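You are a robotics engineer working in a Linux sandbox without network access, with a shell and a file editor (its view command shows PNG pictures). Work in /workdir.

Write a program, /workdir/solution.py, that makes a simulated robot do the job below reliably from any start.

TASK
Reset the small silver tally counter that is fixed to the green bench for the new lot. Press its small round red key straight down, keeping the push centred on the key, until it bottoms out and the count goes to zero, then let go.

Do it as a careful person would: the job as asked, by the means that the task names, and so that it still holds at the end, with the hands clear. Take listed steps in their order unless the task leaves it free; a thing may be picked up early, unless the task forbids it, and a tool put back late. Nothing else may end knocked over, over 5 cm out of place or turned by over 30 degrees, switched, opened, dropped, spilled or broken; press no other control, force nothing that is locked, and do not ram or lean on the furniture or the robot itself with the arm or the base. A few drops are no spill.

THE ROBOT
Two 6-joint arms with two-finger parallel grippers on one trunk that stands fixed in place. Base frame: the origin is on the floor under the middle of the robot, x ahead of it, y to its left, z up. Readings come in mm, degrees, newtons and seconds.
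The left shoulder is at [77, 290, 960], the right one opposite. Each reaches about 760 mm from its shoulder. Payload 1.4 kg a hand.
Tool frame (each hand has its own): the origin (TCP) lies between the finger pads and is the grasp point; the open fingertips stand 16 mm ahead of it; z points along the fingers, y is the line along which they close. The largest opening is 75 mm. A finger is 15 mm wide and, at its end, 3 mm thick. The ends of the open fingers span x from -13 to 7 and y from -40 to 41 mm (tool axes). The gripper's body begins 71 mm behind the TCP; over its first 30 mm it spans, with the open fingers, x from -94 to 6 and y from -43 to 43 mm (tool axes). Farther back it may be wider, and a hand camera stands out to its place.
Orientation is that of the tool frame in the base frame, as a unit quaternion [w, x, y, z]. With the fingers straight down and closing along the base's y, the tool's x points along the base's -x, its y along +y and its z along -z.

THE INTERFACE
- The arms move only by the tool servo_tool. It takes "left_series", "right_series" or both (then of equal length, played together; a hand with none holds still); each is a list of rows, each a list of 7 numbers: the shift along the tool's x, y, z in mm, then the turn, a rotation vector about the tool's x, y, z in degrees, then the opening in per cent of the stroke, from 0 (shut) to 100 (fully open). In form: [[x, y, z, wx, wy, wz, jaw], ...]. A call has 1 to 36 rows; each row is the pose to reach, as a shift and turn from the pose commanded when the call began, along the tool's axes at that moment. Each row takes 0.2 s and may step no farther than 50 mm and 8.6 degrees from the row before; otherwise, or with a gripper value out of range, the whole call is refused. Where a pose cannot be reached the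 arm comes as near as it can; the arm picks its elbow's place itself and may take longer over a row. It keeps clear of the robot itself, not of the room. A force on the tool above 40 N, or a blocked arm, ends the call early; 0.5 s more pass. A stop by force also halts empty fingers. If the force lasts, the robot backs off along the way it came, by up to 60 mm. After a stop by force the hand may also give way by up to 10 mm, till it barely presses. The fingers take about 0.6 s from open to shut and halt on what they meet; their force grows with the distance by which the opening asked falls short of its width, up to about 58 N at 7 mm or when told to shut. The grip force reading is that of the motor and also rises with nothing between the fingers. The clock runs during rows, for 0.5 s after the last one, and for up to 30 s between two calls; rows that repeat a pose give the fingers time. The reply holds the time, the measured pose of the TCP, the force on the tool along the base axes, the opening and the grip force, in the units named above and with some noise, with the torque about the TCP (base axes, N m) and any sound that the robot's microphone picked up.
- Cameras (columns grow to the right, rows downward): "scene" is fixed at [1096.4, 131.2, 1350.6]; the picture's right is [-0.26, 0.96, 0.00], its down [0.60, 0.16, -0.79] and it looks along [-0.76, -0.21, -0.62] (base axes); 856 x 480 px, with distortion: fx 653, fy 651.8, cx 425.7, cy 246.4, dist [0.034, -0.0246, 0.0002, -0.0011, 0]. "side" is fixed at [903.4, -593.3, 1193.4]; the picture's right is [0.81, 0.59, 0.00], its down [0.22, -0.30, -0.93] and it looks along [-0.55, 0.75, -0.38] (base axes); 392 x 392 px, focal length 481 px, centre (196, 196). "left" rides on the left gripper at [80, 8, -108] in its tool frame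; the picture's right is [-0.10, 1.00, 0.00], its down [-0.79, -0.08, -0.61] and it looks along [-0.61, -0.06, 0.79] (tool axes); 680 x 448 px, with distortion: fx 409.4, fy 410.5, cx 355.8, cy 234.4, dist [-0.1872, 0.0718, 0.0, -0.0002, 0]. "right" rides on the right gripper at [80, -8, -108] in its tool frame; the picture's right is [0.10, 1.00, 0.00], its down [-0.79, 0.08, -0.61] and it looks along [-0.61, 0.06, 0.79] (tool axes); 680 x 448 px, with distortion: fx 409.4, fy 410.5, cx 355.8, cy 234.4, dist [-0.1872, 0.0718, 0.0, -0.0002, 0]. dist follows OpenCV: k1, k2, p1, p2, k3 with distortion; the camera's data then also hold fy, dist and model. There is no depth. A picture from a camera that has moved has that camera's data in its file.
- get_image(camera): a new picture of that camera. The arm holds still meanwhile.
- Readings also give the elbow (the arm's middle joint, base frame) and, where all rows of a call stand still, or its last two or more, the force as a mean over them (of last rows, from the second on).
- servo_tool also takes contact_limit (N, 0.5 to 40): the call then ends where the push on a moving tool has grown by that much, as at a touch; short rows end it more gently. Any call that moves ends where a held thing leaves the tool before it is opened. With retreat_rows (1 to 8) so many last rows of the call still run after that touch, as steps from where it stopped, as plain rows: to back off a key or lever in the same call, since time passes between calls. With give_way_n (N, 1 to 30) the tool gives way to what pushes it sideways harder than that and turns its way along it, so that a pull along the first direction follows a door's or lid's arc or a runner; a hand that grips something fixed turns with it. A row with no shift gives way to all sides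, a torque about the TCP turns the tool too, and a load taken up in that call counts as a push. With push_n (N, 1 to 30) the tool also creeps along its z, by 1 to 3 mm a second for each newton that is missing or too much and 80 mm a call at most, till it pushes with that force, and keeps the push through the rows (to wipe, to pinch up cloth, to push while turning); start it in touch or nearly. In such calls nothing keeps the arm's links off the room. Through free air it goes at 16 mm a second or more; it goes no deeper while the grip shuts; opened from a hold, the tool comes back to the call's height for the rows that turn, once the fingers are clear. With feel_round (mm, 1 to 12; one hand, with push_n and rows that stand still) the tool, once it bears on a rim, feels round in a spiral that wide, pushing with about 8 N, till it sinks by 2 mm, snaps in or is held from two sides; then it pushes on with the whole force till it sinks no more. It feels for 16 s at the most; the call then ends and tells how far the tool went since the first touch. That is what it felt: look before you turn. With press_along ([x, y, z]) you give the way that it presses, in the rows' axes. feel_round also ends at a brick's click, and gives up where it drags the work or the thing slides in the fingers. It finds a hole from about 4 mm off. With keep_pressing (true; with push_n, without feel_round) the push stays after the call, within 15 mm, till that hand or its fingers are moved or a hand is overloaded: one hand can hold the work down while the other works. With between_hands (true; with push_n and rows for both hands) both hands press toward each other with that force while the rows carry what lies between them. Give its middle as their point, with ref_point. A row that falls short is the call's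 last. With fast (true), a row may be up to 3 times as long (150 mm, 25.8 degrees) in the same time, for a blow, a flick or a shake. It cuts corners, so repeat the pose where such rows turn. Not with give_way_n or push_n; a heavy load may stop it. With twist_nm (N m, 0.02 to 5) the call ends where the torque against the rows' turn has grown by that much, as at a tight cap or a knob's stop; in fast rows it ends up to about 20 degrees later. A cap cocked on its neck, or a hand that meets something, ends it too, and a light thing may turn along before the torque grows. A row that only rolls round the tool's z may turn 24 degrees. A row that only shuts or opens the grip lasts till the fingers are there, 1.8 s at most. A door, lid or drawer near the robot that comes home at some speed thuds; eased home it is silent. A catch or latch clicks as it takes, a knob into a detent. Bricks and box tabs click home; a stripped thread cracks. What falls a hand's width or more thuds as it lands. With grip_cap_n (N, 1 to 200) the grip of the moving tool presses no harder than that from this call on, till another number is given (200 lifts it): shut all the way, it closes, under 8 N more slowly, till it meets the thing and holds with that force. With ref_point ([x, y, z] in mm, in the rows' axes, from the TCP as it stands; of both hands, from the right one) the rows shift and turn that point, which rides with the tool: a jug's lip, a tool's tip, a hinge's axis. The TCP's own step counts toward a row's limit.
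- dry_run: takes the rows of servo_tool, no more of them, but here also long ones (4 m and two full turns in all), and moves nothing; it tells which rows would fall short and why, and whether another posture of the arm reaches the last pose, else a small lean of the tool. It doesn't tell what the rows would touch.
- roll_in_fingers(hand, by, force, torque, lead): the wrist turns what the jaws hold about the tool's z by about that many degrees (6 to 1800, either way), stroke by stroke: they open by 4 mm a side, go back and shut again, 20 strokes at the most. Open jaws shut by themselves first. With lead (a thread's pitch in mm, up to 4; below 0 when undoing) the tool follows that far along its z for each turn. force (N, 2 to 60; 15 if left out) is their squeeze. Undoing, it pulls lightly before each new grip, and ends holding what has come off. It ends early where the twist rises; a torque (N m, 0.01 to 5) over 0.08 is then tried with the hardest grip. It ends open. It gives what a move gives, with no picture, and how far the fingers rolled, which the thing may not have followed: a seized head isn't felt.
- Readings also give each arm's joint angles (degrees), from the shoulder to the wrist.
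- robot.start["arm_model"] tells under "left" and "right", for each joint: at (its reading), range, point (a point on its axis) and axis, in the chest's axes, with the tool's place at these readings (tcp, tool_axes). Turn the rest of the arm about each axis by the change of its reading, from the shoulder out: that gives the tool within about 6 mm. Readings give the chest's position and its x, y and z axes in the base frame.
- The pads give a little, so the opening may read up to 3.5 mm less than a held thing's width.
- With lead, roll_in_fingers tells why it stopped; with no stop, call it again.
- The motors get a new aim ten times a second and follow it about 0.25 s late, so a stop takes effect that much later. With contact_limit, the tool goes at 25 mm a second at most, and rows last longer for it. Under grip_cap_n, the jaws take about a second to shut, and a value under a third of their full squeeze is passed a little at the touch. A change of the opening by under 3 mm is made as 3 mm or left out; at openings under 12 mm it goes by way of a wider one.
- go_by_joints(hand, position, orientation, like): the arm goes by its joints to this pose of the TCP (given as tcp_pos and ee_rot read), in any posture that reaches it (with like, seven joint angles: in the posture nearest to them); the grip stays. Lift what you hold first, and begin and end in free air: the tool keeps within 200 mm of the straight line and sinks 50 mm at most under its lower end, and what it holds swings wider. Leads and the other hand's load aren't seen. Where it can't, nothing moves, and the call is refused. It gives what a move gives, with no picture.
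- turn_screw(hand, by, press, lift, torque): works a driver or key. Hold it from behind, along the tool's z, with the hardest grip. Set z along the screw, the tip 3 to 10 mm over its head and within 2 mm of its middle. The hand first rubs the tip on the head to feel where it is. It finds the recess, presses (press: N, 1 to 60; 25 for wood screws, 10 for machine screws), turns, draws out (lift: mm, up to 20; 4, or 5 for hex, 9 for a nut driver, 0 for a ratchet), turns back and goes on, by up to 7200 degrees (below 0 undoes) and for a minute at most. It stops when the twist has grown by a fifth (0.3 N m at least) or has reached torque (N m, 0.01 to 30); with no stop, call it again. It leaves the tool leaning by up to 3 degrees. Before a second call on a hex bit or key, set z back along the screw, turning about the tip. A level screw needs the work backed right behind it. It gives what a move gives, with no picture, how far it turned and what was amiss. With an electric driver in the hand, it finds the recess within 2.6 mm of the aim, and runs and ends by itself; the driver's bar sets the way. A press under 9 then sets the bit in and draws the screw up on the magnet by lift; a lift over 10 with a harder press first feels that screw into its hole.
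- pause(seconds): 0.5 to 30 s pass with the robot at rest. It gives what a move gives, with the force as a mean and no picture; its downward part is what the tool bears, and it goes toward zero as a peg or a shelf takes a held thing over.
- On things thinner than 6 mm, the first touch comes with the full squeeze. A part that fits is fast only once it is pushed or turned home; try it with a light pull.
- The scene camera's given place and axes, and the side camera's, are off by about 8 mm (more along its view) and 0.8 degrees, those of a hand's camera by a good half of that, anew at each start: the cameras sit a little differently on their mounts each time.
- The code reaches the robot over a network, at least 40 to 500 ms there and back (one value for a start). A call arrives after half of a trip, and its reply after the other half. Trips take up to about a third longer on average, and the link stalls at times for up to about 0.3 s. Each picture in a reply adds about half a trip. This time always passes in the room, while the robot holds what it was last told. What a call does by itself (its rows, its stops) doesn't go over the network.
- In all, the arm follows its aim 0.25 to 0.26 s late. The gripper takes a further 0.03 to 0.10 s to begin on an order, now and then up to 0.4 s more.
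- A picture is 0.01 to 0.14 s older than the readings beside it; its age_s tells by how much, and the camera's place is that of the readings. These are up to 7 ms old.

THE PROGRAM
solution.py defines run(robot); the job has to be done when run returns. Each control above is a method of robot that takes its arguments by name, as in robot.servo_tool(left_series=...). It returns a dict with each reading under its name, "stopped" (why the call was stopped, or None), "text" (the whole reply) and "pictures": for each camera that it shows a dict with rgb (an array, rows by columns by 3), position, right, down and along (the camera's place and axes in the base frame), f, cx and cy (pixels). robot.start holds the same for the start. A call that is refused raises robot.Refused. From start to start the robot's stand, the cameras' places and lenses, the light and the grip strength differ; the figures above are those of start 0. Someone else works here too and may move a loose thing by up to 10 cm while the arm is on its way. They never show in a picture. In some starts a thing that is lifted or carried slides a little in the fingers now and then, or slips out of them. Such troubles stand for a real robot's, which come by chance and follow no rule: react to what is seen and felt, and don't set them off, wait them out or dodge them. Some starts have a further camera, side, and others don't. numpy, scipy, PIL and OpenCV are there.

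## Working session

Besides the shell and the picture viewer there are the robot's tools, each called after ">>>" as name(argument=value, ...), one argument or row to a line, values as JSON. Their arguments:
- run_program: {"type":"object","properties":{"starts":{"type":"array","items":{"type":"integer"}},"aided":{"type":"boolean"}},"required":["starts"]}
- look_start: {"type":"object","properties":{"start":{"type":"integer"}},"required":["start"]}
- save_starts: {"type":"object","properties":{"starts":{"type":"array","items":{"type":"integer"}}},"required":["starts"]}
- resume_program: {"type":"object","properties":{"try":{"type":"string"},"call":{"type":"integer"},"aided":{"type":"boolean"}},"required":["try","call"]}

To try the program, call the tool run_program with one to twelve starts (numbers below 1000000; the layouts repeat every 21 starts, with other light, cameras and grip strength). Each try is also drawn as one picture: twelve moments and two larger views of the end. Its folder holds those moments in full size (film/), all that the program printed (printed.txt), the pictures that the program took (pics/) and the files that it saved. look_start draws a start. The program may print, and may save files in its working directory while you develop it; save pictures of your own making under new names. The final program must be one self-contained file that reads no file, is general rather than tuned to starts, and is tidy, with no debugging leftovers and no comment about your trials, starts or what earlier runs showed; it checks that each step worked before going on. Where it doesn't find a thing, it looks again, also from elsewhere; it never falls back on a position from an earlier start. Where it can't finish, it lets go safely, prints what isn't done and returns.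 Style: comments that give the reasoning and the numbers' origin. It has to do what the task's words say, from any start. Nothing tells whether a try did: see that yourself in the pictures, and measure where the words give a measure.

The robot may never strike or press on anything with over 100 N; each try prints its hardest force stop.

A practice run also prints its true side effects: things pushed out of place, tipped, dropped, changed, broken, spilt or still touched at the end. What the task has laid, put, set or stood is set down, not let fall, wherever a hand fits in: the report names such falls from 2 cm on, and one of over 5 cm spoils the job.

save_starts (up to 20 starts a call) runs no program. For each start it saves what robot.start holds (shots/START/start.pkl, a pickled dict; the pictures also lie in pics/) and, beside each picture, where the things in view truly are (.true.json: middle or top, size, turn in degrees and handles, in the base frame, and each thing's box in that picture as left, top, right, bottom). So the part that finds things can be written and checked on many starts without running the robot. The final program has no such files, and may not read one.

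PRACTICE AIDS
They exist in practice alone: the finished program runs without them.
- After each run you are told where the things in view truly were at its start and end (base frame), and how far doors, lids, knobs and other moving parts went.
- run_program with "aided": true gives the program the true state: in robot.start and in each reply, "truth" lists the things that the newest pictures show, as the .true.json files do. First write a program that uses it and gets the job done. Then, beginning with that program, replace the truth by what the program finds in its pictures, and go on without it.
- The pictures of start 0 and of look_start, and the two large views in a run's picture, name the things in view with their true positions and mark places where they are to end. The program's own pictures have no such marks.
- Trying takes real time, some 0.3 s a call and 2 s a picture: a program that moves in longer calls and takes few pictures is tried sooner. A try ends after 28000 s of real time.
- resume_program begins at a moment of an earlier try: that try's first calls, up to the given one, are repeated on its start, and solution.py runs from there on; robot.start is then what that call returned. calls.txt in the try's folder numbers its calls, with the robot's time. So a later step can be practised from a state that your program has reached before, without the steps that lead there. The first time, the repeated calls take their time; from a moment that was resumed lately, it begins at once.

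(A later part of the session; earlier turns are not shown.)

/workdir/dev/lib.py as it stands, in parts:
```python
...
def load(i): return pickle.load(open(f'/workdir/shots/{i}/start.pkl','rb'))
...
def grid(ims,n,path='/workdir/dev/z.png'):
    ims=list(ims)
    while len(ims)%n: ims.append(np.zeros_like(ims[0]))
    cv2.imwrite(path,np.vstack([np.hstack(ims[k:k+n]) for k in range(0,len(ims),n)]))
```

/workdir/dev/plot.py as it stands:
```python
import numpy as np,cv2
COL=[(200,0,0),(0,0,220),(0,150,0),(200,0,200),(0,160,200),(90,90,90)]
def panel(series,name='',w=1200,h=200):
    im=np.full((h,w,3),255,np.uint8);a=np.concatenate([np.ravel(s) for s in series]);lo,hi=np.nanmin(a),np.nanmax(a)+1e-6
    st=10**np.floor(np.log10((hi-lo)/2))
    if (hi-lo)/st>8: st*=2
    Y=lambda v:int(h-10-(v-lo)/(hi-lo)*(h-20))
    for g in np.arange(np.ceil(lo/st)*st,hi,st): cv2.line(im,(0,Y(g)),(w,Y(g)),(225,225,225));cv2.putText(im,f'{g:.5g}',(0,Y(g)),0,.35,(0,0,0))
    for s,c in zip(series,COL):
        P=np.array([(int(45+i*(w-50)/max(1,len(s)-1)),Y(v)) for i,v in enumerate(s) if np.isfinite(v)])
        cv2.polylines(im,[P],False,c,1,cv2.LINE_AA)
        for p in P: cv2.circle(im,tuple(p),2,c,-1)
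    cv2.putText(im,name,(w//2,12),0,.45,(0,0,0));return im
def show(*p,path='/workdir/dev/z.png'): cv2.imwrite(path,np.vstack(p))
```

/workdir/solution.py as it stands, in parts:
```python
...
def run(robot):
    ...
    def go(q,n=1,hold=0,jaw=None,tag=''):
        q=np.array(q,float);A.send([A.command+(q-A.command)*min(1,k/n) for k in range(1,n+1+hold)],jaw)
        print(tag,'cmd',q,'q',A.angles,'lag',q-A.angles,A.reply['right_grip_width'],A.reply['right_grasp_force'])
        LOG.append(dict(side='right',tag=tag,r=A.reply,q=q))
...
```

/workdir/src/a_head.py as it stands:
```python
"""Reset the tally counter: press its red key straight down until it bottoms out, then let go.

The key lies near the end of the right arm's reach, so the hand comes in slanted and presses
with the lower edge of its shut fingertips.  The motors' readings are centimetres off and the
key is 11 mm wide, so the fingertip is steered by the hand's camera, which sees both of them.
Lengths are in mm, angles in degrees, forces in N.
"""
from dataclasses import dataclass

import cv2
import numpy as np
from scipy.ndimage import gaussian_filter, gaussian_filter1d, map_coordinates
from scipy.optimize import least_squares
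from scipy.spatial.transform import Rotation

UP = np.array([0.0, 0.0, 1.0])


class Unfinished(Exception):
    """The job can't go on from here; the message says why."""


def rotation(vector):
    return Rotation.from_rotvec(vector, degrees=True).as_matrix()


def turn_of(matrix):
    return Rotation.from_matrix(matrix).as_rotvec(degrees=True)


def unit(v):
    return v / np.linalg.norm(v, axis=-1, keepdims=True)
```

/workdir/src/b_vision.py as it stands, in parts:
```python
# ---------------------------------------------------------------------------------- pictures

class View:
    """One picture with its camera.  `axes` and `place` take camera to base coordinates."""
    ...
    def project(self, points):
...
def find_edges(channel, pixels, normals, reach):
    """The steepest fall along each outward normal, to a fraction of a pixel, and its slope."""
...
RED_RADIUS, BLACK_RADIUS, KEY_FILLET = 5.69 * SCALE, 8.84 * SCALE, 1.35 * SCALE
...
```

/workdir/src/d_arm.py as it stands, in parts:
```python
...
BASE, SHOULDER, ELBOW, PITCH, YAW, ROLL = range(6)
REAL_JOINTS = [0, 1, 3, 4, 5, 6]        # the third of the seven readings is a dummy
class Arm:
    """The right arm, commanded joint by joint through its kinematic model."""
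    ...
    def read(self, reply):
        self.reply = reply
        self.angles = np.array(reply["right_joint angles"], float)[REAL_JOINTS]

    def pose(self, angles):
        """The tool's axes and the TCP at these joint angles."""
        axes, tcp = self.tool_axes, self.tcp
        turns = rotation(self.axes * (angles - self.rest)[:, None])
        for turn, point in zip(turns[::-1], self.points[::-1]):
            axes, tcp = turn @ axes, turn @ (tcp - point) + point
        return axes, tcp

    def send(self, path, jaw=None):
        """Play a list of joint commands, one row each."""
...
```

View /workdir/dev/z.png

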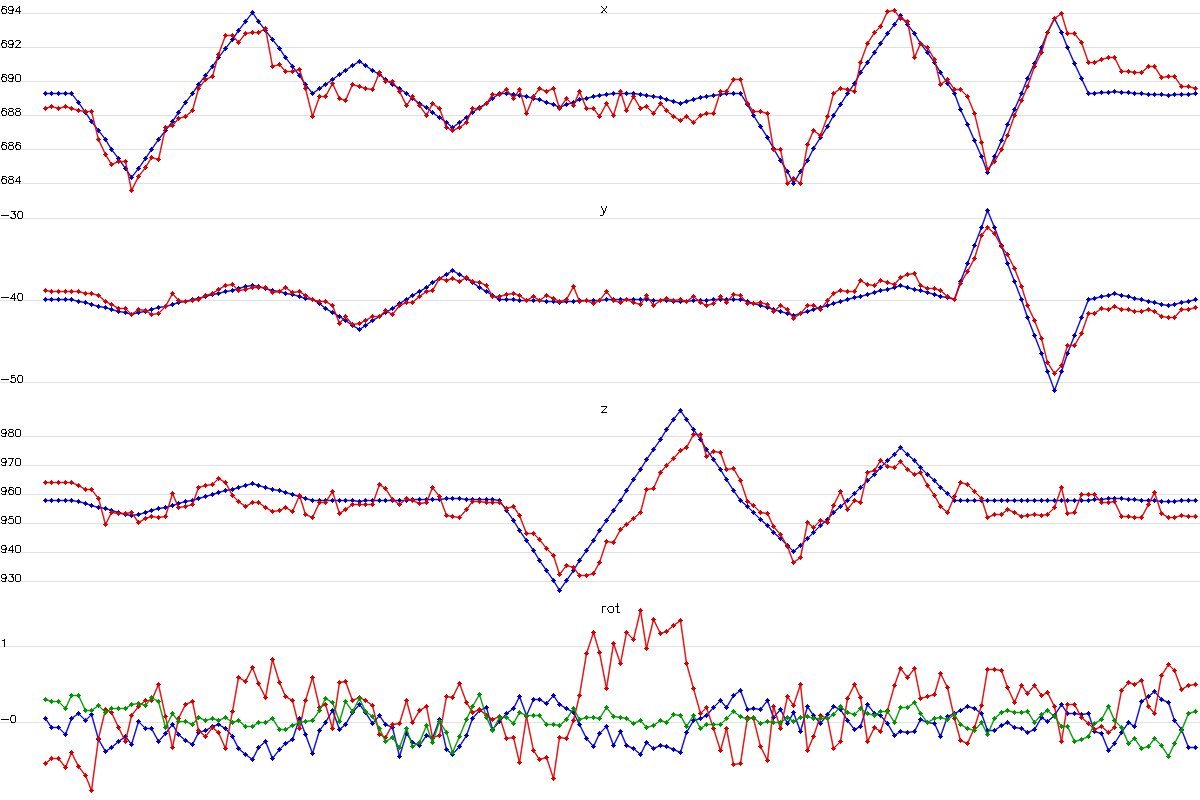

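```bash
cd /workdir && cat > dev/exp1.py <<'E'


import pickle
np.set_printoptions(precision=2,suppress=True,linewidth=200)
def run(robot):
    A=Arm(robot);LOG=[]
    def rep(tag):
        r=A.reply
        print(tag,'q',A.angles[1:4],'err',np.array(r['right_tcp_pos'])-A.pose(A.command)[1],r['t'])
        LOG.append(dict(side='right',tag=tag,r=A.reply,q=A.command.copy()))
    def go(q,n=1,hold=0,jaw=None,tag=''):
        q=np.array(q,float);A.send([A.command+(q-A.command)*min(1,k/n) for k in range(1,n+1+hold)],jaw);rep(tag)
    def raw(rows,tag,**kw):
        A.read(robot.servo_tool(right_series=[list(r)+[0] for r in rows],**kw));rep(tag)
    go([22,44,44,60,90,0],10,tag='look')
    q=np.array([20,62,33,30,90,42.])
    go(q,8,3,0,tag='pre')
    Z=[0]*6
    for k in range(8): raw([Z],'zero1')
    for k in range(8): raw([Z]*3,'zero3')
    for k in range(8): raw([[0,0,0,0,0,.1*(-1)**k]],'roll.1')
    for k in range(8): raw([[0,0,0,0,0,.3*(-1)**k]]*3,'roll.3x3')
    for k in range(4): A.read(robot.pause(seconds=.5));rep('pause')
    for k in range(8): raw([[0,.01*(-1)**k,0,0,0,0]],'y.01')
    for k in range(8): raw([[0,.3*(-1)**k,0,0,0,0]],'y.3')
    for k in range(8): raw([[0,.3*(-1)**k,0,0,0,0]]*3,'y.3x3')
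    for k in range(8): raw([[0,.3*(-1)**k,0,0,0,0]],'y.3cl',contact_limit=30)
    for k in range(8): raw([[0,.3*(-1)**k,0,0,0,0]],'y.3fast',fast=True)
    pickle.dump(LOG,open('log.pkl','wb'))
E
cat src/a_head.py src/b_vision.py src/d_arm.py dev/exp1.py > solution.py
```

```text
(no output)
```

>>> run_program(
  starts=[2],
  aided=true,
)

```text
start 2: the program ran to its end; ended at 78 s after 78 calls; force stops 0; side effects: none; picture: runs/008_start2/film.png
truly, at the start (base frame, mm): zero key middle [687.0, -34.0, 824.0], slid to -0.0 (shut 0.0, open 5.0); count key middle [687.0, -9.0, 824.0], slid to -0.0 (shut 0.0, open 5.0); top drawer middle [576.0, 225.0, 650.0], slid to 0.0 (shut 0.0, open 380.0)
truly, at the end (base frame, mm): zero key middle [687.0, -34.0, 824.0], slid to -0.0 (shut 0.0, open 5.0); count key middle [687.0, -9.0, 824.0], slid to -0.0 (shut 0.0, open 5.0); sponge middle [870.0, 50.0, 796.0]; blue wiping cloth middle [765.0, 180.0, 783.0], its own corners [[701.0, 237.0, 781.0], [700.0, 231.0, 783.0], [703.0, 231.0, 784.0], [706.0, 236.0, 786.0]], 27% lying open; hand brush middle [720.0, -310.0, 919.0], turned -87.0 degrees; kitchen scale tare button middle [908.0, 155.0, 799.0], slid to -0.0 (shut 0.0, open 2.0); small spray bottle middle [1070.0, 15.0, 892.0], turned 170.0 degrees; dustpan middle [940.0, -320.0, 912.0], turned -90.0 degrees; top drawer middle [576.0, 225.0, 650.0], slid to 0.0 (shut 0.0, open 380.0); small spray bottle trigger middle [1100.0, 9.0, 960.0], turned to -0.0 degrees (shut 0.0, open 20.0)
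truly, parts that move: zero key slides from 0 (shut) to 5 (open) mm: -0 at the start, -0 to -0 on the way, -0 at the end; count key slides from 0 (shut) to 5 (open) mm: -0 at the start, -0 to -0 on the way, -0 at the end; top drawer slides from 0 (shut) to 380 (open) mm: 0 at the start, 0 to 0 on the way, 0 at the end; kitchen scale tare button slides from 0 (shut) to 2 (open) mm: -0 at the start, -0 to -0 on the way, -0 at the end; small spray bottle trigger turns from 0 (shut) to 20 (open) degrees: -0 at the start, -0 to -0 on the way, -0 at the end
 1.05 -1.93] 35.5
roll.3x3 q [61.8 33.6 29.7] err [-1.08  1.05 -1.93] 36.7
roll.3x3 q [61.8 33.6 29.7] err [-1.08  1.05 -1.93] 37.9
pause q [61.8 33.6 29.7] err [-1.08  1.05 -1.93] 39.0
pause q [61.8 33.6 29.7] err [-1.08  1.05 -1.93] 40.1
pause q [61.8 33.6 29.7] err [-1.08  1.05 -1.93] 41.2
pause q [61.8 33.6 29.7] err [-1.08  1.05 -1.93] 42.3
y.01 q [61.8 33.6 29.7] err [-1.08  1.05 -1.93] 43.1
y.01 q [61.8 33.6 29.7] err [-1.08  1.05 -1.93] 43.9
y.01 q [61.8 33.6 29.7] err [-1.08  1.05 -1.93] 44.8
y.01 q [61.8 33.6 29.7] err [-1.08  1.05 -1.93] 45.6
y.01 q [61.8 33.6 29.7] err [-1.08  1.05 -1.93] 46.4
y.01 q [61.8 33.6 29.7] err [-1.08  1.05 -1.93] 47.2
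y.01 q [61.8 33.6 29.7] err [-1.08  1.05 -1.93] 48.0
y.01 q [61.8 33.6 29.7] err [-1.08  1.05 -1.93] 48.8
y.3 q [61.8 33.6 29.7] err [-1.08  1.05 -1.93] 49.6
y.3 q [61.8 33.6 29.7] err [-1.08  1.05 -2.03] 50.4
y.3 q [61.8 33.6 29.7] err [-1.08  1.05 -2.03] 51.2
y.3 q [61.8 33.6 29.7] err [-1.08  1.05 -2.03] 52.1
y.3 q [61.8 33.6 29.7] err [-1.08  1.25 -1.93] 52.9
y.3 q [61.8 33.6 29.7] err [-1.08  1.25 -1.93] 53.7
y.3 q [61.8 33.6 29.7] err [-1.08  1.25 -1.93] 54.5
y.3 q [61.8 33.6 29.7] err [-1.08  1.45 -1.93] 55.3
y.3x3 q [61.8 32.9 30. ] err [-0.58  1.85  2.07] 56.5
y.3x3 q [61.8 32.9 30. ] err [-0.58  1.75  2.07] 57.8
y.3x3 q [61.8 32.9 30. ] err [-0.58  1.75  2.07] 59.0
y.3x3 q [61.8 33.  30. ] err [-0.68  1.35  1.97] 60.2
y.3x3 q [61.8 33.  30. ] err [-0.68  1.45  1.97] 61.4
y.3x3 q [61.8 33.  30. ] err [-0.68  1.45  1.97] 62.6
y.3x3 q [61.8 33.  30. ] err [-0.68  1.45  1.97] 63.8
y.3x3 q [61.8 33.  30. ] err [-0.68  1.45  1.97] 65.0
y.3cl q [61.8 33.  30. ] err [-0.68  1.45  1.97] 65.9
y.3cl q [61.8 33.  30. ] err [-0.68  1.45  1.97] 66.7
y.3cl q [61.8 33.  30. ] err [-0.68  1.45  1.97] 67.5
y.3cl q [61.8 33.  30. ] err [-0.68  1.45  1.97] 68.3
y.3cl q [61.8 33.  30. ] err [-0.68  1.45  1.97] 69.1
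y.3cl q [61.8 33.  30. ] err [-0.68  1.45  1.97] 69.9
y.3cl q [61.8 33.  30. ] err [-0.68  1.45  1.97] 70.7
y.3cl q [61.9 32.9 30. ] err [-0.38  1.15  2.07] 71.6
y.3fast q [61.9 32.9 30. ] err [-0.58  1.55  2.07] 72.4
y.3fast q [61.8 32.9 30. ] err [-0.48  1.35  2.27] 73.2
y.3fast q [61.8 32.9 30. ] err [-0.48  1.35  2.27] 74.0
y.3fast q [61.8 32.9 30. ] err [-0.48  1.35  2.27] 74.8
y.3fast q [61.8 32.9 30. ] err [-0.48  1.25  2.37] 75.6
y.3fast q [61.8 32.9 30. ] err [-0.48  1.25  2.27] 76.5
y.3fast q [61.8 32.9 30. ] err [-0.48  1.25  2.27] 77.3
y.3fast q [61.8 32.9 30. ] err [-0.48  1.25  2.27] 78.1
```

```bash
cd /workdir && head -36 runs/008_start2/printed.txt
```

```text
look q [43.3 44.2 60.6] err [-4.08  0.44  3.17] 2.6
pre q [60.9 34.  29.9] err [-2.38  0.45  5.47] 5.4
zero1 q [60.9 34.  29.9] err [-2.38  0.45  5.47] 6.2
zero1 q [60.9 34.  29.9] err [-2.38  0.45  5.47] 7.0
zero1 q [60.9 34.  29.9] err [-2.38  0.45  5.47] 7.9
zero1 q [60.9 34.  29.9] err [-2.38  0.45  5.47] 8.7
zero1 q [60.9 34.  29.9] err [-2.38  0.45  5.47] 9.5
zero1 q [60.9 34.  29.9] err [-2.38  0.45  5.47] 10.3
zero1 q [60.9 34.  29.9] err [-2.38  0.45  5.47] 11.1
zero1 q [60.9 34.  29.9] err [-2.38  0.45  5.47] 11.9
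zero3 q [60.9 34.  29.9] err [-2.38  0.45  5.47] 13.1
zero3 q [60.9 34.  29.9] err [-2.38  0.45  5.47] 14.4
zero3 q [60.9 34.  29.9] err [-2.38  0.45  5.47] 15.6
zero3 q [60.9 34.  29.9] err [-2.38  0.45  5.47] 16.8
zero3 q [60.9 34.  29.9] err [-2.38  0.45  5.47] 18.0
zero3 q [60.9 34.  29.9] err [-2.38  0.45  5.47] 19.2
zero3 q [60.9 34.  29.9] err [-2.38  0.45  5.47] 20.4
zero3 q [60.9 34.  29.9] err [-2.38  0.45  5.47] 21.6
roll.1 q [60.9 34.  29.9] err [-2.38  0.45  5.47] 22.5
roll.1 q [60.9 34.  29.9] err [-2.38  0.45  5.47] 23.3
roll.1 q [60.9 34.  29.9] err [-2.38  0.45  5.47] 24.1
roll.1 q [61.4 33.2 30. ] err [-1.18  1.85  5.77] 24.9
roll.1 q [61.3 33.2 30. ] err [-1.18  1.85  5.77] 25.7
roll.1 q [61.3 33.2 30. ] err [-1.18  1.85  5.77] 26.5
roll.1 q [61.6 32.9 30. ] err [-0.48  1.55  4.87] 27.3
roll.1 q [61.6 32.9 30. ] err [-0.48  1.35  4.87] 28.2
roll.3x3 q [61.6 33.  30. ] err [-0.38  1.35  5.07] 29.4
roll.3x3 q [61.6 33.  30. ] err [-0.38  1.35  5.07] 30.6
roll.3x3 q [61.9 32.4 30.2] err [-0.08  1.85  4.87] 31.8
roll.3x3 q [61.8 32.5 30.2] err [0.02 1.55 4.97] 33.0
roll.3x3 q [61.8 32.5 30.2] err [0.02 1.55 4.97] 34.2
roll.3x3 q [61.8 33.6 29.7] err [-1.08  1.05 -1.93] 35.5
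roll.3x3 q [61.8 33.6 29.7] err [-1.08  1.05 -1.93] 36.7
roll.3x3 q [61.8 33.6 29.7] err [-1.08  1.05 -1.93] 37.9
pause q [61.8 33.6 29.7] err [-1.08  1.05 -1.93] 39.0
pause q [61.8 33.6 29.7] err [-1.08  1.05 -1.93] 40.1
```

```bash
cd /workdir && cat > dev/exp1.py <<'E'


import pickle
np.set_printoptions(precision=2,suppress=True,linewidth=200)
def run(robot):
    A=Arm(robot);LOG=[]
    def rep(tag):
        r=A.reply
        LOG.append(dict(side='right',tag=tag,r=A.reply,q=A.command.copy()))
    def go(q,n=1,hold=0,jaw=None,tag=''):
        q=np.array(q,float);A.send([A.command+(q-A.command)*min(1,k/n) for k in range(1,n+1+hold)],jaw);rep(tag)
    def gj(q,tag):
        a,p=A.pose(q);x,y,z,w=Rotation.from_matrix(a).as_quat()
        A.read(robot.go_by_joints(hand='right',position=list(p),orientation=[w,x,y,z],like=[q[0],q[1],0,*q[2:]]));A.command=q.copy();rep(tag)
    go([22,44,44,60,90,0],10,tag='look')
    for el in (33,42,54):
        q=np.array([20,62-(el-33)*.65,el,30-(el-33)*.7,90,42.])
        go(q,8,3,0,tag='pre')
        for tag,n,h in (('1',1,0),('1+3',1,3),('4',4,0),('gj',0,0)):
            for k in range(12):
                q=q.copy();q[YAW]+=.8*(-1)**(k//2)
                if n: go(q,n,h,tag=tag)
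                else: gj(q,tag)
            print(el,tag,'elbow lag',np.array([e['q'][2]-e['r']['right_joint angles'][3] for e in LOG[-12:]]))
            print('      z err',np.array([e['r']['right_tcp_pos'][2]-A.pose(e['q'])[1][2] for e in LOG[-12:]]).round(1))
    pickle.dump(LOG,open('log.pkl','wb'))
E
cat src/a_head.py src/b_vision.py src/d_arm.py dev/exp1.py > solution.py
```

```text
(no output)
```

>>> run_program(
  starts=[2],
  aided=true,
)

```text
start 2: the program ran to its end; ended at 173 s after 148 calls; force stops 0; side effects: none; picture: runs/009_start2/film.png
truly, at the start (base frame, mm): zero key middle [687.0, -34.0, 824.0], slid to -0.0 (shut 0.0, open 5.0); count key middle [687.0, -9.0, 824.0], slid to -0.0 (shut 0.0, open 5.0); top drawer middle [576.0, 225.0, 650.0], slid to 0.0 (shut 0.0, open 380.0)
truly, at the end (base frame, mm): zero key middle [687.0, -34.0, 824.0], slid to -0.0 (shut 0.0, open 5.0); count key middle [687.0, -9.0, 824.0], slid to -0.0 (shut 0.0, open 5.0); sponge middle [870.0, 50.0, 796.0]; hand brush middle [720.0, -310.0, 919.0], turned -87.0 degrees; blue wiping cloth middle [765.0, 180.0, 783.0], its own corners [[701.0, 237.0, 781.0], [700.0, 231.0, 783.0], [703.0, 231.0, 784.0], [706.0, 236.0, 786.0]], 27% lying open; small spray bottle middle [1070.0, 15.0, 892.0], turned 170.0 degrees; dustpan middle [940.0, -320.0, 912.0], turned -90.0 degrees; small spray bottle trigger middle [1100.0, 9.0, 960.0], turned to -0.0 degrees (shut 0.0, open 20.0); top drawer middle [576.0, 225.0, 650.0], slid to 0.0 (shut 0.0, open 380.0)
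truly, parts that move: zero key slides from 0 (shut) to 5 (open) mm: -0 at the start, -0 to -0 on the way, -0 at the end; count key slides from 0 (shut) to 5 (open) mm: -0 at the start, -0 to -0 on the way, -0 at the end; top drawer slides from 0 (shut) to 380 (open) mm: 0 at the start, 0 to 0 on the way, 0 at the end; small spray bottle trigger turns from 0 (shut) to 20 (open) degrees: -0 at the start, -0 to -0 on the way, -0 at the end
33 1 elbow lag [-0.1 -0.1 -0.2 -0.2 -0.4 -0.1 -0.1 -0.1  0.9 -0.2 -1.4 -1.4]
      z err [ 5.   6.   5.1  4.8  4.3  4.6  3.9  4.2  5.3  0.1 -7.7 -7.2]
33 1+3 elbow lag [-0.2 -0.2 -0.2 -0.2 -0.2 -0.2 -0.2 -0.2  0.5  0.6  0.8 -0.1]
      z err [-0.4 -0.5 -0.7 -0.9 -0.4 -0.6 -0.8 -1.   3.3  3.   2.7 -2.6]
33 4 elbow lag [ 1.6  0.6  0.9 -0.3  0.5 -0.7 -0.6  0.2  0.4  0.9 -0.2  1.6]
      z err [ 3.7 -1.  -0.  -6.5 -1.9 -8.5 -6.5 -1.3 -1.3  1.8 -1.5  3.8]
33 gj elbow lag [-1.5  0.1  0.7 -1.3  0.2 -0.3  0.6  0.3  0.   0.7  0.1 -0.7]
      z err [-9.4 -1.2 -0.  -8.2  0.1 -2.4  1.2  0.9 -0.9  2.4 -1.7 -3.3]
42 1 elbow lag [-0.7 -0.7 -0.7 -0.7 -0.9 -0.9 -0.8 -0.7 -0.8  0.1 -0.2 -0.2]
      z err [ -9.7 -10.1 -10.   -9.9  -9.3  -9.8  -9.2  -7.7  -8.   -3.2  -3.9  -5.5]
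42 1+3 elbow lag [ 0.2  0.3  0.1 -0.1 -0.1  0.7  0.7  0.7  0.7  0.7  0.7  0.7]
      z err [-2.2 -2.9 -3.2 -4.9 -4.9  0.2  0.3  0.2  0.4  0.2  0.2  0.3]
42 4 elbow lag [ 0.7  0.9  0.9  0.4 -0.3 -0.3 -0.2 -0.2 -0.3 -0.4 -0.1  0.2]
      z err [ 0.2  0.8  1.  -1.3 -4.6 -4.7 -3.9 -4.  -4.2 -5.1 -3.2 -2.4]
42 gj elbow lag [ 0.2 -0.4 -0.2 -0.2  0.1 -0.7 -0.7 -0.6 -0.2 -0.1  0.  -0.1]
      z err [-2.2 -5.8 -3.5 -3.3 -2.8 -6.7 -6.9 -6.2 -3.7 -2.  -2.2 -3. ]
54 1 elbow lag [ 0.1  0.1  0.1  0.1  0.1  0.2  0.2  0.2  0.2 -0.4 -0.3 -0.3]
      z err [-10.8  -9.9  -9.9 -10.1  -9.8  -9.5  -9.6  -9.5  -9.4  -9.5 -10.4 -10.2]
54 1+3 elbow lag [-0.3 -0.3 -0.3 -0.2 -0.2 -0.2 -0.2 -0.4 -0.4 -0.4 -0.4 -0.4]
      z err [-10.2 -10.2 -10.3  -9.1  -9.2  -9.2  -9.2  -9.7  -9.7  -9.6  -9.8  -9.8]
54 4 elbow lag [-0.4 -0.4 -0.3 -0.3 -0.1  0.5  0.5  0.2  0.7  0.7  0.5  0.4]
      z err [-9.9 -9.9 -9.7 -9.8 -7.3 -4.2 -4.5 -6.4 -1.7 -2.6 -4.7 -4.1]
54 gj elbow lag [-0.1 -0.2  0.   0.1  0.1  0.   0.1  0.1  0.1  0.1  0.1  0.1]
      z err [-7.  -8.1 -6.2 -6.7 -6.6 -6.5 -7.  -6.9 -6.7 -6.7 -6.9 -6.6]
```

```bash
cd /workdir && cat > dev/an7.py <<'E'
import sys;sys.path.insert(0,'/workdir/dev')
from lib import *
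L=pickle.load(open('runs/007_start2/log.pkl','rb'))
ims=[]
for i,e in enumerate(L):
    if e['side'] is None:
        im=e['r']['pictures']['right']['rgb'][:,:,::-1].copy();cv2.putText(im,str(L[i-1]['r']['right_grip_width']),(5,20),0,.7,(0,255,255),2);ims.append(im)
grid(ims,2)
E
python3 dev/an7.py
```

```text
(no output)
```

View /workdir/dev/z.png

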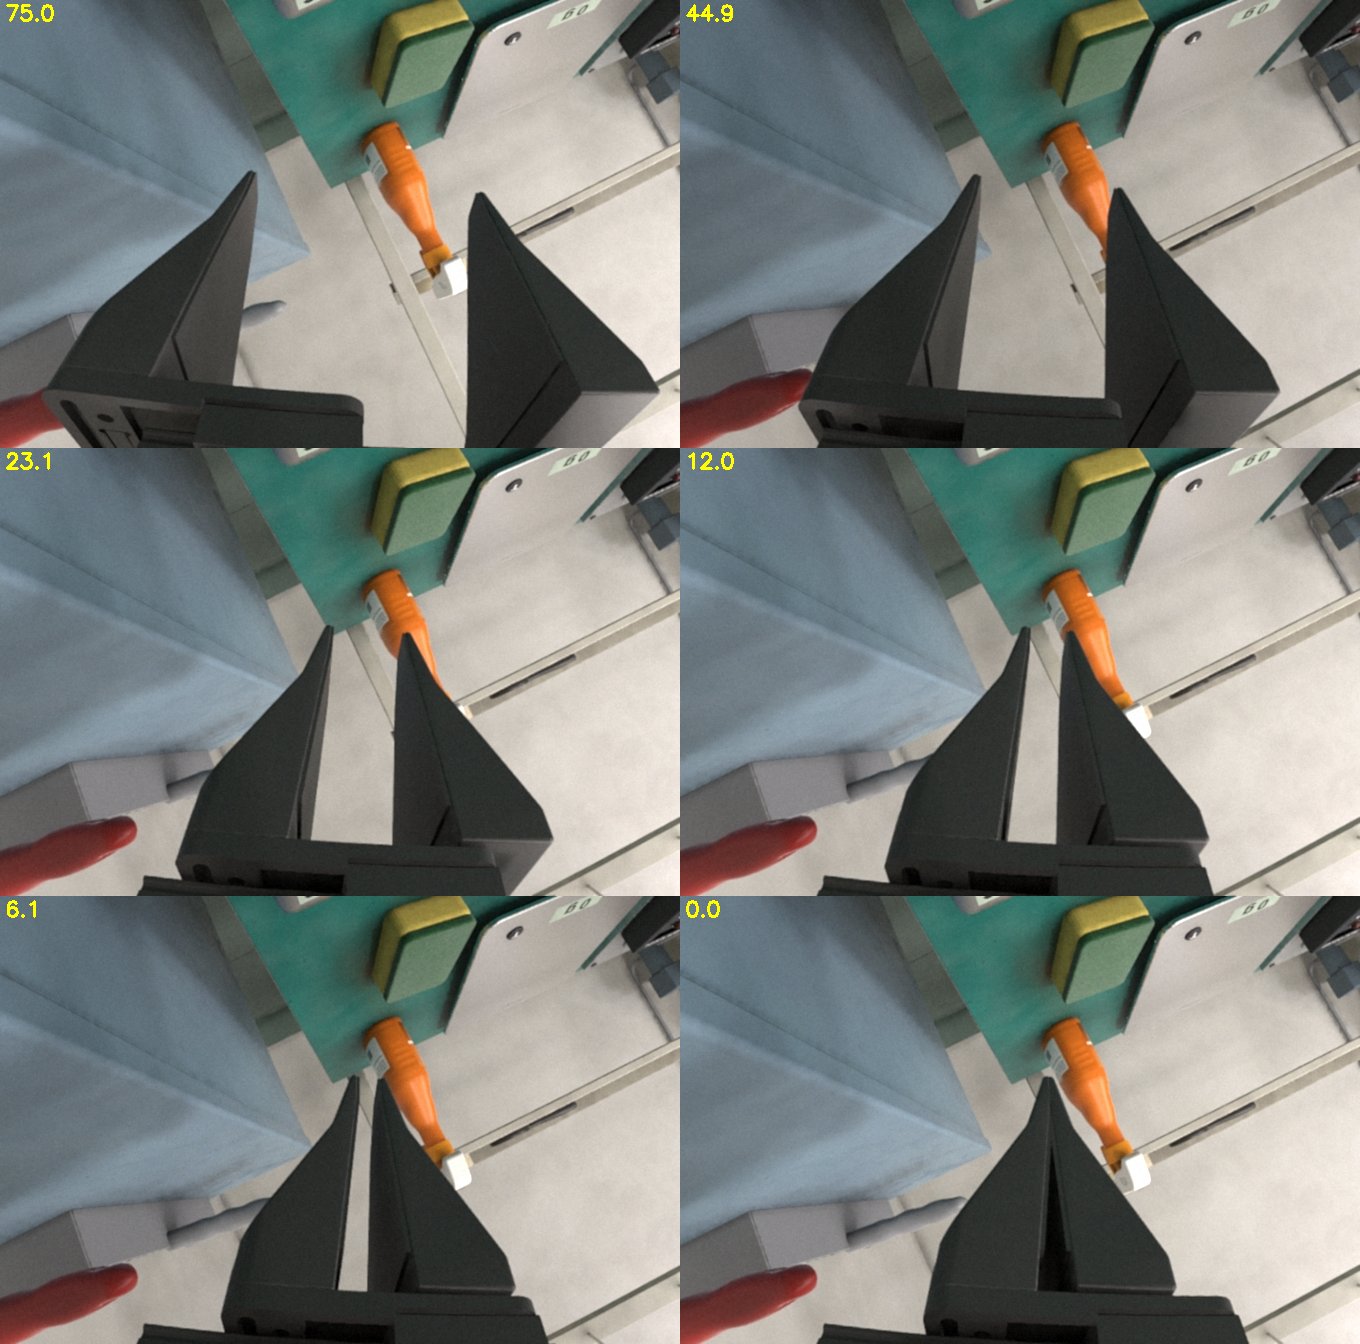

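```bash
cd /workdir && cat > dev/an7.py <<'E'
import sys;sys.path.insert(0,'/workdir/dev')
from lib import *
L=pickle.load(open('runs/007_start2/log.pkl','rb'))
vs=[(View(e['r']['pictures']['right']),L[i-1]['r']['right_grip_width']) for i,e in enumerate(L) if e['side'] is None]
CAM=np.array([79.3,-7.3,-107]);AX=Rotation.from_matrix(np.c_[(0.0965,0.9953,0),(-0.787,0.0765,-0.612),(-0.6095,0.059,0.7906)]).as_matrix()
ims=[]
for v,op in (vs[0],vs[2],vs[4],vs[5]):
  for sg in (-1,1):
    c=v.project((np.array([3.5,sg*(op/2+1),12])-CAM)@AX);k=7
    im=cv2.warpAffine((255*(v.rgb[:,:,::-1]/255)**.6).astype(np.uint8),np.array([[k,0,170-k*c[0]],[0,k,200-k*c[1]]]),(340,400),flags=cv2.INTER_CUBIC);ims.append(im)
grid(ims,4)
E
python3 dev/an7.py
```

```text
(no output)
```

View /workdir/dev/z.png

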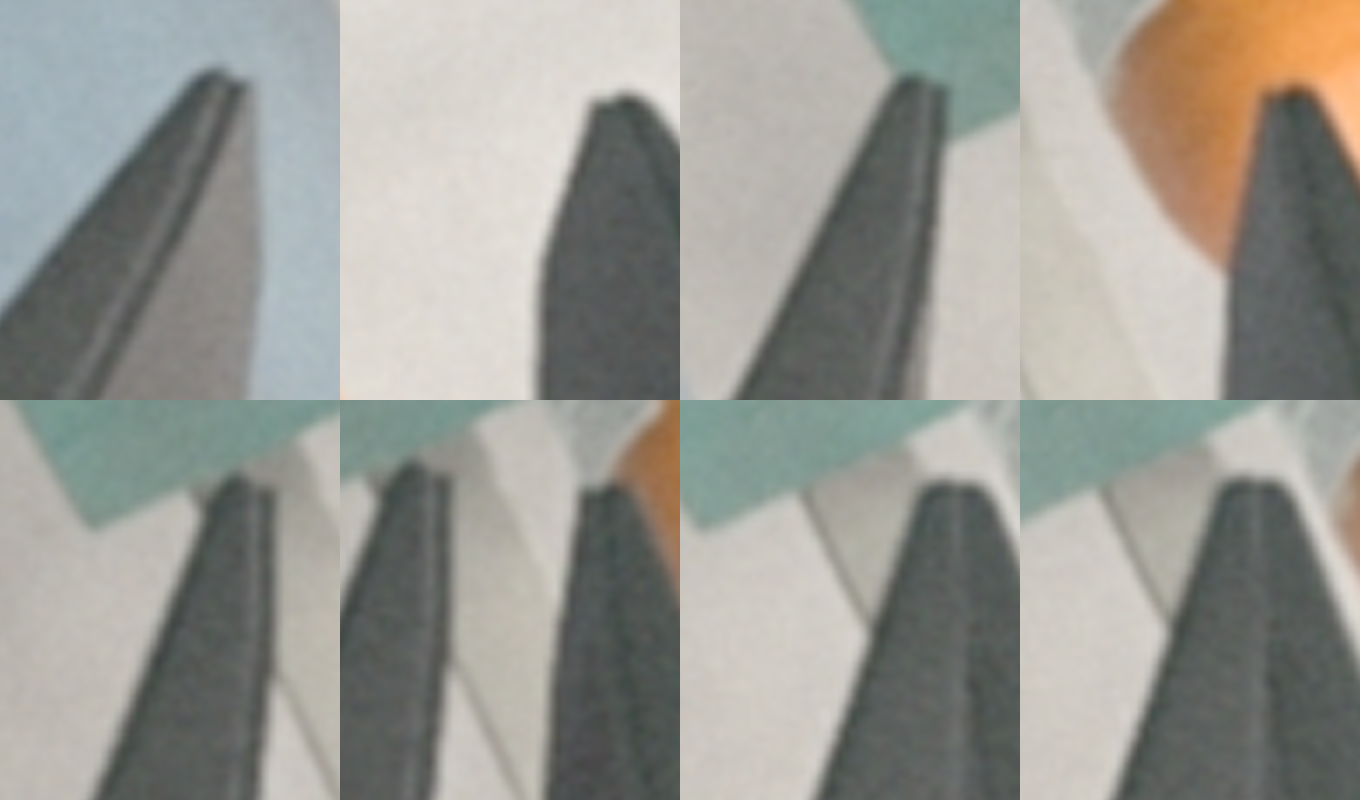

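```bash
cd /workdir && cat > dev/post.py <<'E'
import sys;sys.path.insert(0,'/workdir/dev')
from lib import *
exec(open('/workdir/src/d_arm.py').read())
class R: start=load(2)
A=Arm(R);print(A.limits.T,A.points,A.tcp,A.axes,sep='\n')
TIP=np.array([3.5,0,16]);CAM=np.array([79.3,-7.3,-107])
for q in ([22,44,44,60,90,0],[22,44,44,67,90,0],[22,40,60,45,90,0]):
    a,p=A.pose(np.array(q,float));print('look',p,a[:,2],p+a@CAM,a@[-0.6095,0.059,0.7906])
for key in ((737,-84,828),(737,-34,828),(687,-34,828)):
  for el in (28,33,38,42,48,54):
    def Q(x): return np.array([x[0],x[1],el,x[2],90,42.])
    def f(x): a,p=A.pose(Q(x));return p+a@TIP-key
    s=least_squares(f,[20,70,30]);a,p=A.pose(Q(s.x))
    c=p+a@CAM-key
    J=np.array([np.cross(ax,key-pt) for ax,pt in [(0,0)][:0]])
    print(key,el,Q(s.x),'pitch %.1f'%np.degrees(np.arcsin(-a[2,2])),'cam',c,'view az %.0f'%np.degrees(np.arctan2(-c[1],-c[0])),round(s.cost,2))
E
python3 dev/post.py
```

```text
[[-148.  -88.    2.  -88.    2. -118.]
 [ 173.  118.  175.   88.  178.  118.]]
[[  59.94 -300.11  919.4 ]
 [  77.34 -290.22  960.3 ]
 [ 127.45 -261.93 1217.9 ]
 [ 346.97 -137.77 1221.8 ]
 [ 382.18 -117.88 1148.3 ]
 [ 347.97 -136.87 1112.5 ]]
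[ 304.87 -135.36  981.3 ]
[[ 0.    0.    1.  ]
 [-0.49  0.87  0.  ]
 [-0.49  0.87  0.  ]
 [-0.49  0.87  0.  ]
 [-0.87 -0.49 -0.01]
 [ 0.01  0.01 -1.  ]]
look [557.08 -99.34 991.63] [ 0.49  0.2  -0.85] [ 444.89 -152.54 1040.35] [ 0.85  0.41 -0.35]
look [ 530.81 -109.96  982.35] [ 0.39  0.16 -0.91] [ 424.98 -160.58 1045.82] [ 0.8   0.39 -0.46]
look [563.58 -96.72 957.01] [ 0.53  0.21 -0.82] [ 449.18 -150.81  999.18] [ 0.86  0.41 -0.3 ]
(737, -84, 828) 28 [15.15 77.11 28.   22.78 90.   42.  ] pitch 37.9 cam [-141.82    8.54   27.24] view az -3 0.0
(737, -84, 828) 33 [15.15 74.96 33.   18.99 90.   42.  ] pitch 37.0 cam [-142.23    8.42   25.05] view az -3 0.0
(737, -84, 828) 38 [15.15 72.93 38.   14.79 90.   42.  ] pitch 35.7 cam [-142.72    8.29   22.13] view az -3 0.0
(737, -84, 828) 42 [15.15 71.4  42.   11.11 90.   42.  ] pitch 34.5 cam [-143.15    8.18   19.24] view az -3 0.0
(737, -84, 828) 48 [15.15 69.29 48.    4.96 90.   42.  ] pitch 32.3 cam [-143.78    8.01   13.87] view az -3 0.0
(737, -84, 828) 54 [15.15 67.49 54.   -2.09 90.   42.  ] pitch 29.4 cam [-144.28    7.87    7.06] view az -3 0.0
(737, -34, 828) 28 [18.96 78.94 28.   15.99 90.   42.  ] pitch 32.9 cam [-143.83   -1.52   15.49] view az 1 0.0
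(737, -34, 828) 33 [18.96 76.88 33.   12.01 90.   42.  ] pitch 31.9 cam [-144.07   -1.6    13.  ] view az 1 0.0
(737, -34, 828) 38 [18.96 74.96 38.    7.53 90.   42.  ] pitch 30.5 cam [-144.33   -1.69    9.68] view az 1 0.0
(737, -34, 828) 42 [18.96 73.55 42.    3.55 90.   42.  ] pitch 29.1 cam [-144.52   -1.75    6.34] view az 1 0.0
(737, -34, 828) 48 [18.96 71.71 48.   -3.24 90.   42.  ] pitch 26.5 cam [-144.65   -1.8     0.03] view az 1 0.0
(737, -34, 828) 54 [ 18.96  70.32  54.   -11.32  90.    42.  ] pitch 23.0 cam [-144.42   -1.72   -8.29] view az 1 0.0
(687, -34, 828) 28 [20.33 74.55 28.   33.11 90.   42.  ] pitch 45.7 cam [-137.4    -2.6    45.19] view az 1 0.0
(687, -34, 828) 33 [20.33 72.31 33.   29.52 90.   42.  ] pitch 44.8 cam [-138.     -2.82   43.31] view az 1 0.0
(687, -34, 828) 38 [20.33 70.14 38.   25.61 90.   42.  ] pitch 43.8 cam [-138.75   -3.1    40.84] view az 1 0.0
(687, -34, 828) 42 [20.33 68.47 42.   22.22 90.   42.  ] pitch 42.7 cam [-139.43   -3.35   38.41] view az 1 0.0
(687, -34, 828) 48 [20.33 66.09 48.   16.68 90.   42.  ] pitch 40.8 cam [-140.57   -3.77   33.97] view az 2 0.0
(687, -34, 828) 54 [20.33 63.89 54.   10.53 90.   42.  ] pitch 38.4 cam [-141.77   -4.22   28.48] view az 2 0.0
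```

```bash
cd /workdir && cat > src/c_finger.py <<'E'
# --------------------------------------------------------------------------------- fingertip
# Tool frame.  The fingers end 16 mm ahead of the TCP (given); the rest was measured in pictures.

TIP_X, TIP_Z = 3.5, 16.0            # the fingers' foremost corner on the camera's side
TIP_THICKNESS, TIP_TAPER = 2.7, 0.17
PAD = 1.1                           # of that thickness; the pads vanish in a full squeeze


def finger_edges(opening):
    """Points on the outer flanks and the ends of both fingertips, and the way outward."""
    back = np.linspace(1.5, 16, 14)
    y = np.r_[TIP_THICKNESS + TIP_TAPER * back, np.linspace(PAD + 0.2, TIP_THICKNESS - 0.6, 3)]
    z = TIP_Z - np.r_[back, np.zeros(3)]
    one = np.c_[np.full(17, TIP_X), opening / 2 + y, z]
    outward = np.array([[0, 1, TIP_TAPER]] * 14 + [[0, 0, 1]] * 3)
    mirror = np.array([1, -1, 1])
    return np.vstack([one, one * mirror]), np.vstack([outward, outward * mirror])


@dataclass
class Fingers:
    """The tool frame in the hand camera's coordinates."""
    axes: np.ndarray
    origin: np.ndarray

    def edges(self, view, opening):
        points, outward = finger_edges(opening)
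        along = np.cross(outward, [1, 0, 0])
        pixels, ahead, outside = (view.project(p @ self.axes.T + self.origin)
                                  for p in (points, points + 0.1 * along, points + 0.1 * outward))
        normals = unit((ahead - pixels)[:, ::-1] * [1, -1])
        return pixels, normals * np.sign(np.sum(normals * (outside - pixels), 1))[:, None]

    def shape(self, view):
        """Points that span the shut fingertips in the picture."""
        return self.edges(view, -2 * PAD)[0]

    def lowest_corner(self, up):
        """The corner of the shut fingertips that touches a level surface first."""
        half = TIP_THICKNESS - PAD - KEY_FILLET / 3
        return self.axes @ [TIP_X, -half * np.sign(up @ self.axes[:, 1]), TIP_Z] + self.origin


def fit_fingers(shots, given):
    """Find how the camera truly sits, from (view, opening) pairs; None if the edges disagree.

    The known openings give the fingertips' distance, which one picture alone would not.
    """
    # Three times the mount's stated error, which is about 5 mm and larger along the view.
    across, along = np.arange(-12, 12.1, 0.75), np.arange(-24, 24.1, 1.5)
    shifts = np.stack(np.meshgrid(across, across, along), -1).reshape(-1, 3)
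    scores = np.zeros(len(shifts))
    for view, opening in shots:
        light = np.log(15 - view.dark)
        slopes = np.stack([gaussian_filter(light, 1.5, order=o) for o in ((0, 1), (1, 0))], -1)
        points = finger_edges(opening)[0] @ given.axes.T + given.origin
        pixels = np.round(view.project(points + shifts[:, None])).astype(int)
        rises = np.sum(slopes[pixels[..., 1], pixels[..., 0]] * given.edges(view, opening)[1], -1)
        scores += np.clip(rises, -0.08, 0.08).sum(1)

    def fingers(x):
        return Fingers(rotation(x[3:6]) @ given.axes, given.origin + x[:3])

    # Unknowns: shift, turn, how much blur swells the outline, and how far the shut pads give.
    x = np.r_[shifts[np.argmax(scores)], np.zeros(5)]
    for reach in (3.0, 2.0, 1.5):
        def outlines(x):
            return [fingers(x).edges(view, opening + x[7] * (opening < 0)) for view, opening in shots]

        found = [find_edges(view.dark, *o, reach) for (view, _), o in zip(shots, outlines(x))]
        edges, slopes = (np.concatenate(part) for part in zip(*found))

        def gaps(x):
            pixels, normals = (np.concatenate(part) for part in zip(*outlines(x)))
            return np.sum((pixels - edges) * normals, 1) + x[6]

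        x = least_squares(lambda x: np.r_[gaps(x) * np.clip(slopes / 10, 0, 1), x[3:6], 2 * x[6], x[7]],
                          x, loss="soft_l1", f_scale=0.3).x
    agreement = np.mean((np.abs(gaps(x)) < 0.6) & (slopes > 2))
    DEBUG('fingers', x, agreement)
    return fingers(x) if agreement > 0.65 else None


E
cat > dev/lib.py.new <<'E'
E
rm dev/lib.py.new
sed -i "s/for f in ('a_head.py','b_vision.py')/for f in ('a_head.py','b_vision.py','c_finger.py')/" dev/lib.py
cat >> dev/lib.py <<'E'
DEBUG=print
def quatR(q): return Rotation.from_quat([q[1],q[2],q[3],q[0]]).as_matrix()
E
cat > dev/test_finger.py <<'E'
import sys;sys.path.insert(0,'/workdir/dev')
from lib import *
def shots(run,side='right'):
    L=pickle.load(open(f'runs/{run}/log.pkl','rb'));S=[]
    for i,e in enumerate(L):
        if e['side'] is None and e['cam']==side:
            r=[x for x in L[:i] if x['side']][-1]['r'];v=View(e['r']['pictures'][side]);op=r[side+'_grip_width']
            Rt=quatR(r[side+'_ee_rot']);S.append((v,op if op>1 else -2*PAD,Fingers(v.axes.T@Rt,v.axes.T@(r[side+'_tcp_pos']-v.place))))
    return S
T=np.array([3.5,0,16])
S=shots('007_start2')
for idx in ([0,1,2,3,4,5],[0,5],[0,2],[0,2,5],[1,3],[0,1],[2,4]):
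    t=time.time();f=fit_fingers([S[i][:2] for i in idx],S[0][2]);print(idx,f.axes@T+f.origin,time.time()-t)
for run in ('004_start1','005_start1','006_start2','006_start5'):
    S=shots(run);print(run,[s[1] for s in S][:8])
    f=fit_fingers([s[:2] for s in S[:4]],S[0][2]);print(f.axes@T+f.origin,S[0][2].axes@T+S[0][2].origin)
E
python3 dev/test_finger.py
```

```text
fingers [ 5.89 -1.52 -6.1  -1.41  0.35  0.57 -0.04  0.13] 0.9901960784313726
[0, 1, 2, 3, 4, 5] [  4.05 -18.06 136.66] 0.770136833190918
fingers [ 5.91 -1.42 -6.09 -0.98  0.34  0.61  0.    0.15] 1.0
[0, 5] [  4.08 -18.04 136.57] 0.21648192405700684
fingers [ 5.9  -1.4  -6.17 -1.01  0.39  0.63 -0.03  0.  ] 1.0
[0, 2] [  4.08 -18.01 136.49] 0.2275559902191162
fingers [ 5.91 -1.47 -6.1  -1.16  0.34  0.6  -0.06  0.17] 1.0
[0, 2, 5] [  4.07 -18.05 136.59] 0.3176004886627197
fingers [ 5.91 -1.45 -6.37 -1.3   0.24  0.58  0.02  0.  ] 1.0
[1, 3] [  4.05 -18.   136.36] 0.2294471263885498
fingers [ 5.93 -1.35 -6.11 -1.12  0.35  0.66  0.22  0.  ] 1.0
[0, 1] [  4.11 -17.94 136.58] 0.23068690299987793
fingers [ 5.88 -1.48 -6.03 -1.23  0.13  0.39 -0.07  0.  ] 0.9852941176470589
[2, 4] [  3.96 -18.05 136.69] 0.23360633850097656
004_start1 []Traceback (most recent call last):
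  File "/workdir/dev/test_finger.py", line 16, in <module>
    f=fit_fingers([s[:2] for s in S[:4]],S[0][2]);print(f.axes@T+f.origin,S[0][2].axes@T+S[0][2].origin)
                                         ~^^^
IndexError: list index out of range
```

```bash
cd /workdir && cat > dev/an7.py <<'E'
import sys;sys.path.insert(0,'/workdir/dev')
from lib import *
from plot import *
exec(open('/workdir/src/d_arm.py').read())
class R: start=load(2)
A=Arm(R)
def jac6(q):
    a,p=A.pose(q);J=[]
    for k in range(6):
        d=np.zeros(6);d[k]=.01;a2,p2=A.pose(q+d);J.append(np.r_[(p2-p)/1000,np.radians(turn_of(a2@a.T))]/np.radians(.01))
    return np.array(J)
T=[];G=[]
for run in ('007_start2','009_start2'):
  for e in pickle.load(open(f'runs/{run}/log.pkl','rb')):
    if e['side']:
        r=e['r'];q=np.array(r['right_joint angles'])[REAL_JOINTS];T.append(jac6(q)@np.r_[r['right_force'],r['right_ft_torque']]);G.append(e['q']-q)
T=np.array(T);G=np.array(G)
for k in range(6): print(k,'slope Nm/rad',np.polyfit(np.radians(G[:,k]),T[:,k],1),'corr',np.corrcoef(G[:,k],T[:,k])[0,1].round(2),'tau 5/95',np.percentile(T[:,k],[3,97]),'lag',np.percentile(G[:,k],[3,97]))
E
python3 dev/an7.py
```

```text
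0 slope Nm/rad [-38.82   0.03] corr -0.14 tau 5/95 [-0.77  0.76] lag [-0.1  0.2]
1 slope Nm/rad [-2.68  0.24] corr -0.02 tau 5/95 [-1.49  1.92] lag [-0.9  0.6]
2 slope Nm/rad [-2.91  0.16] corr -0.03 tau 5/95 [-2.43  2.88] lag [-1.  2.]
3 slope Nm/rad [-22.    -0.02] corr -0.13 tau 5/95 [-2.35  2.68] lag [-1.2   0.63]
4 slope Nm/rad [-4.9   0.01] corr -0.12 tau 5/95 [-0.29  0.31] lag [-0.43  0.43]
5 slope Nm/rad [-10.78  -0.01] corr -0.17 tau 5/95 [-0.28  0.28] lag [-0.2  0.3]
```

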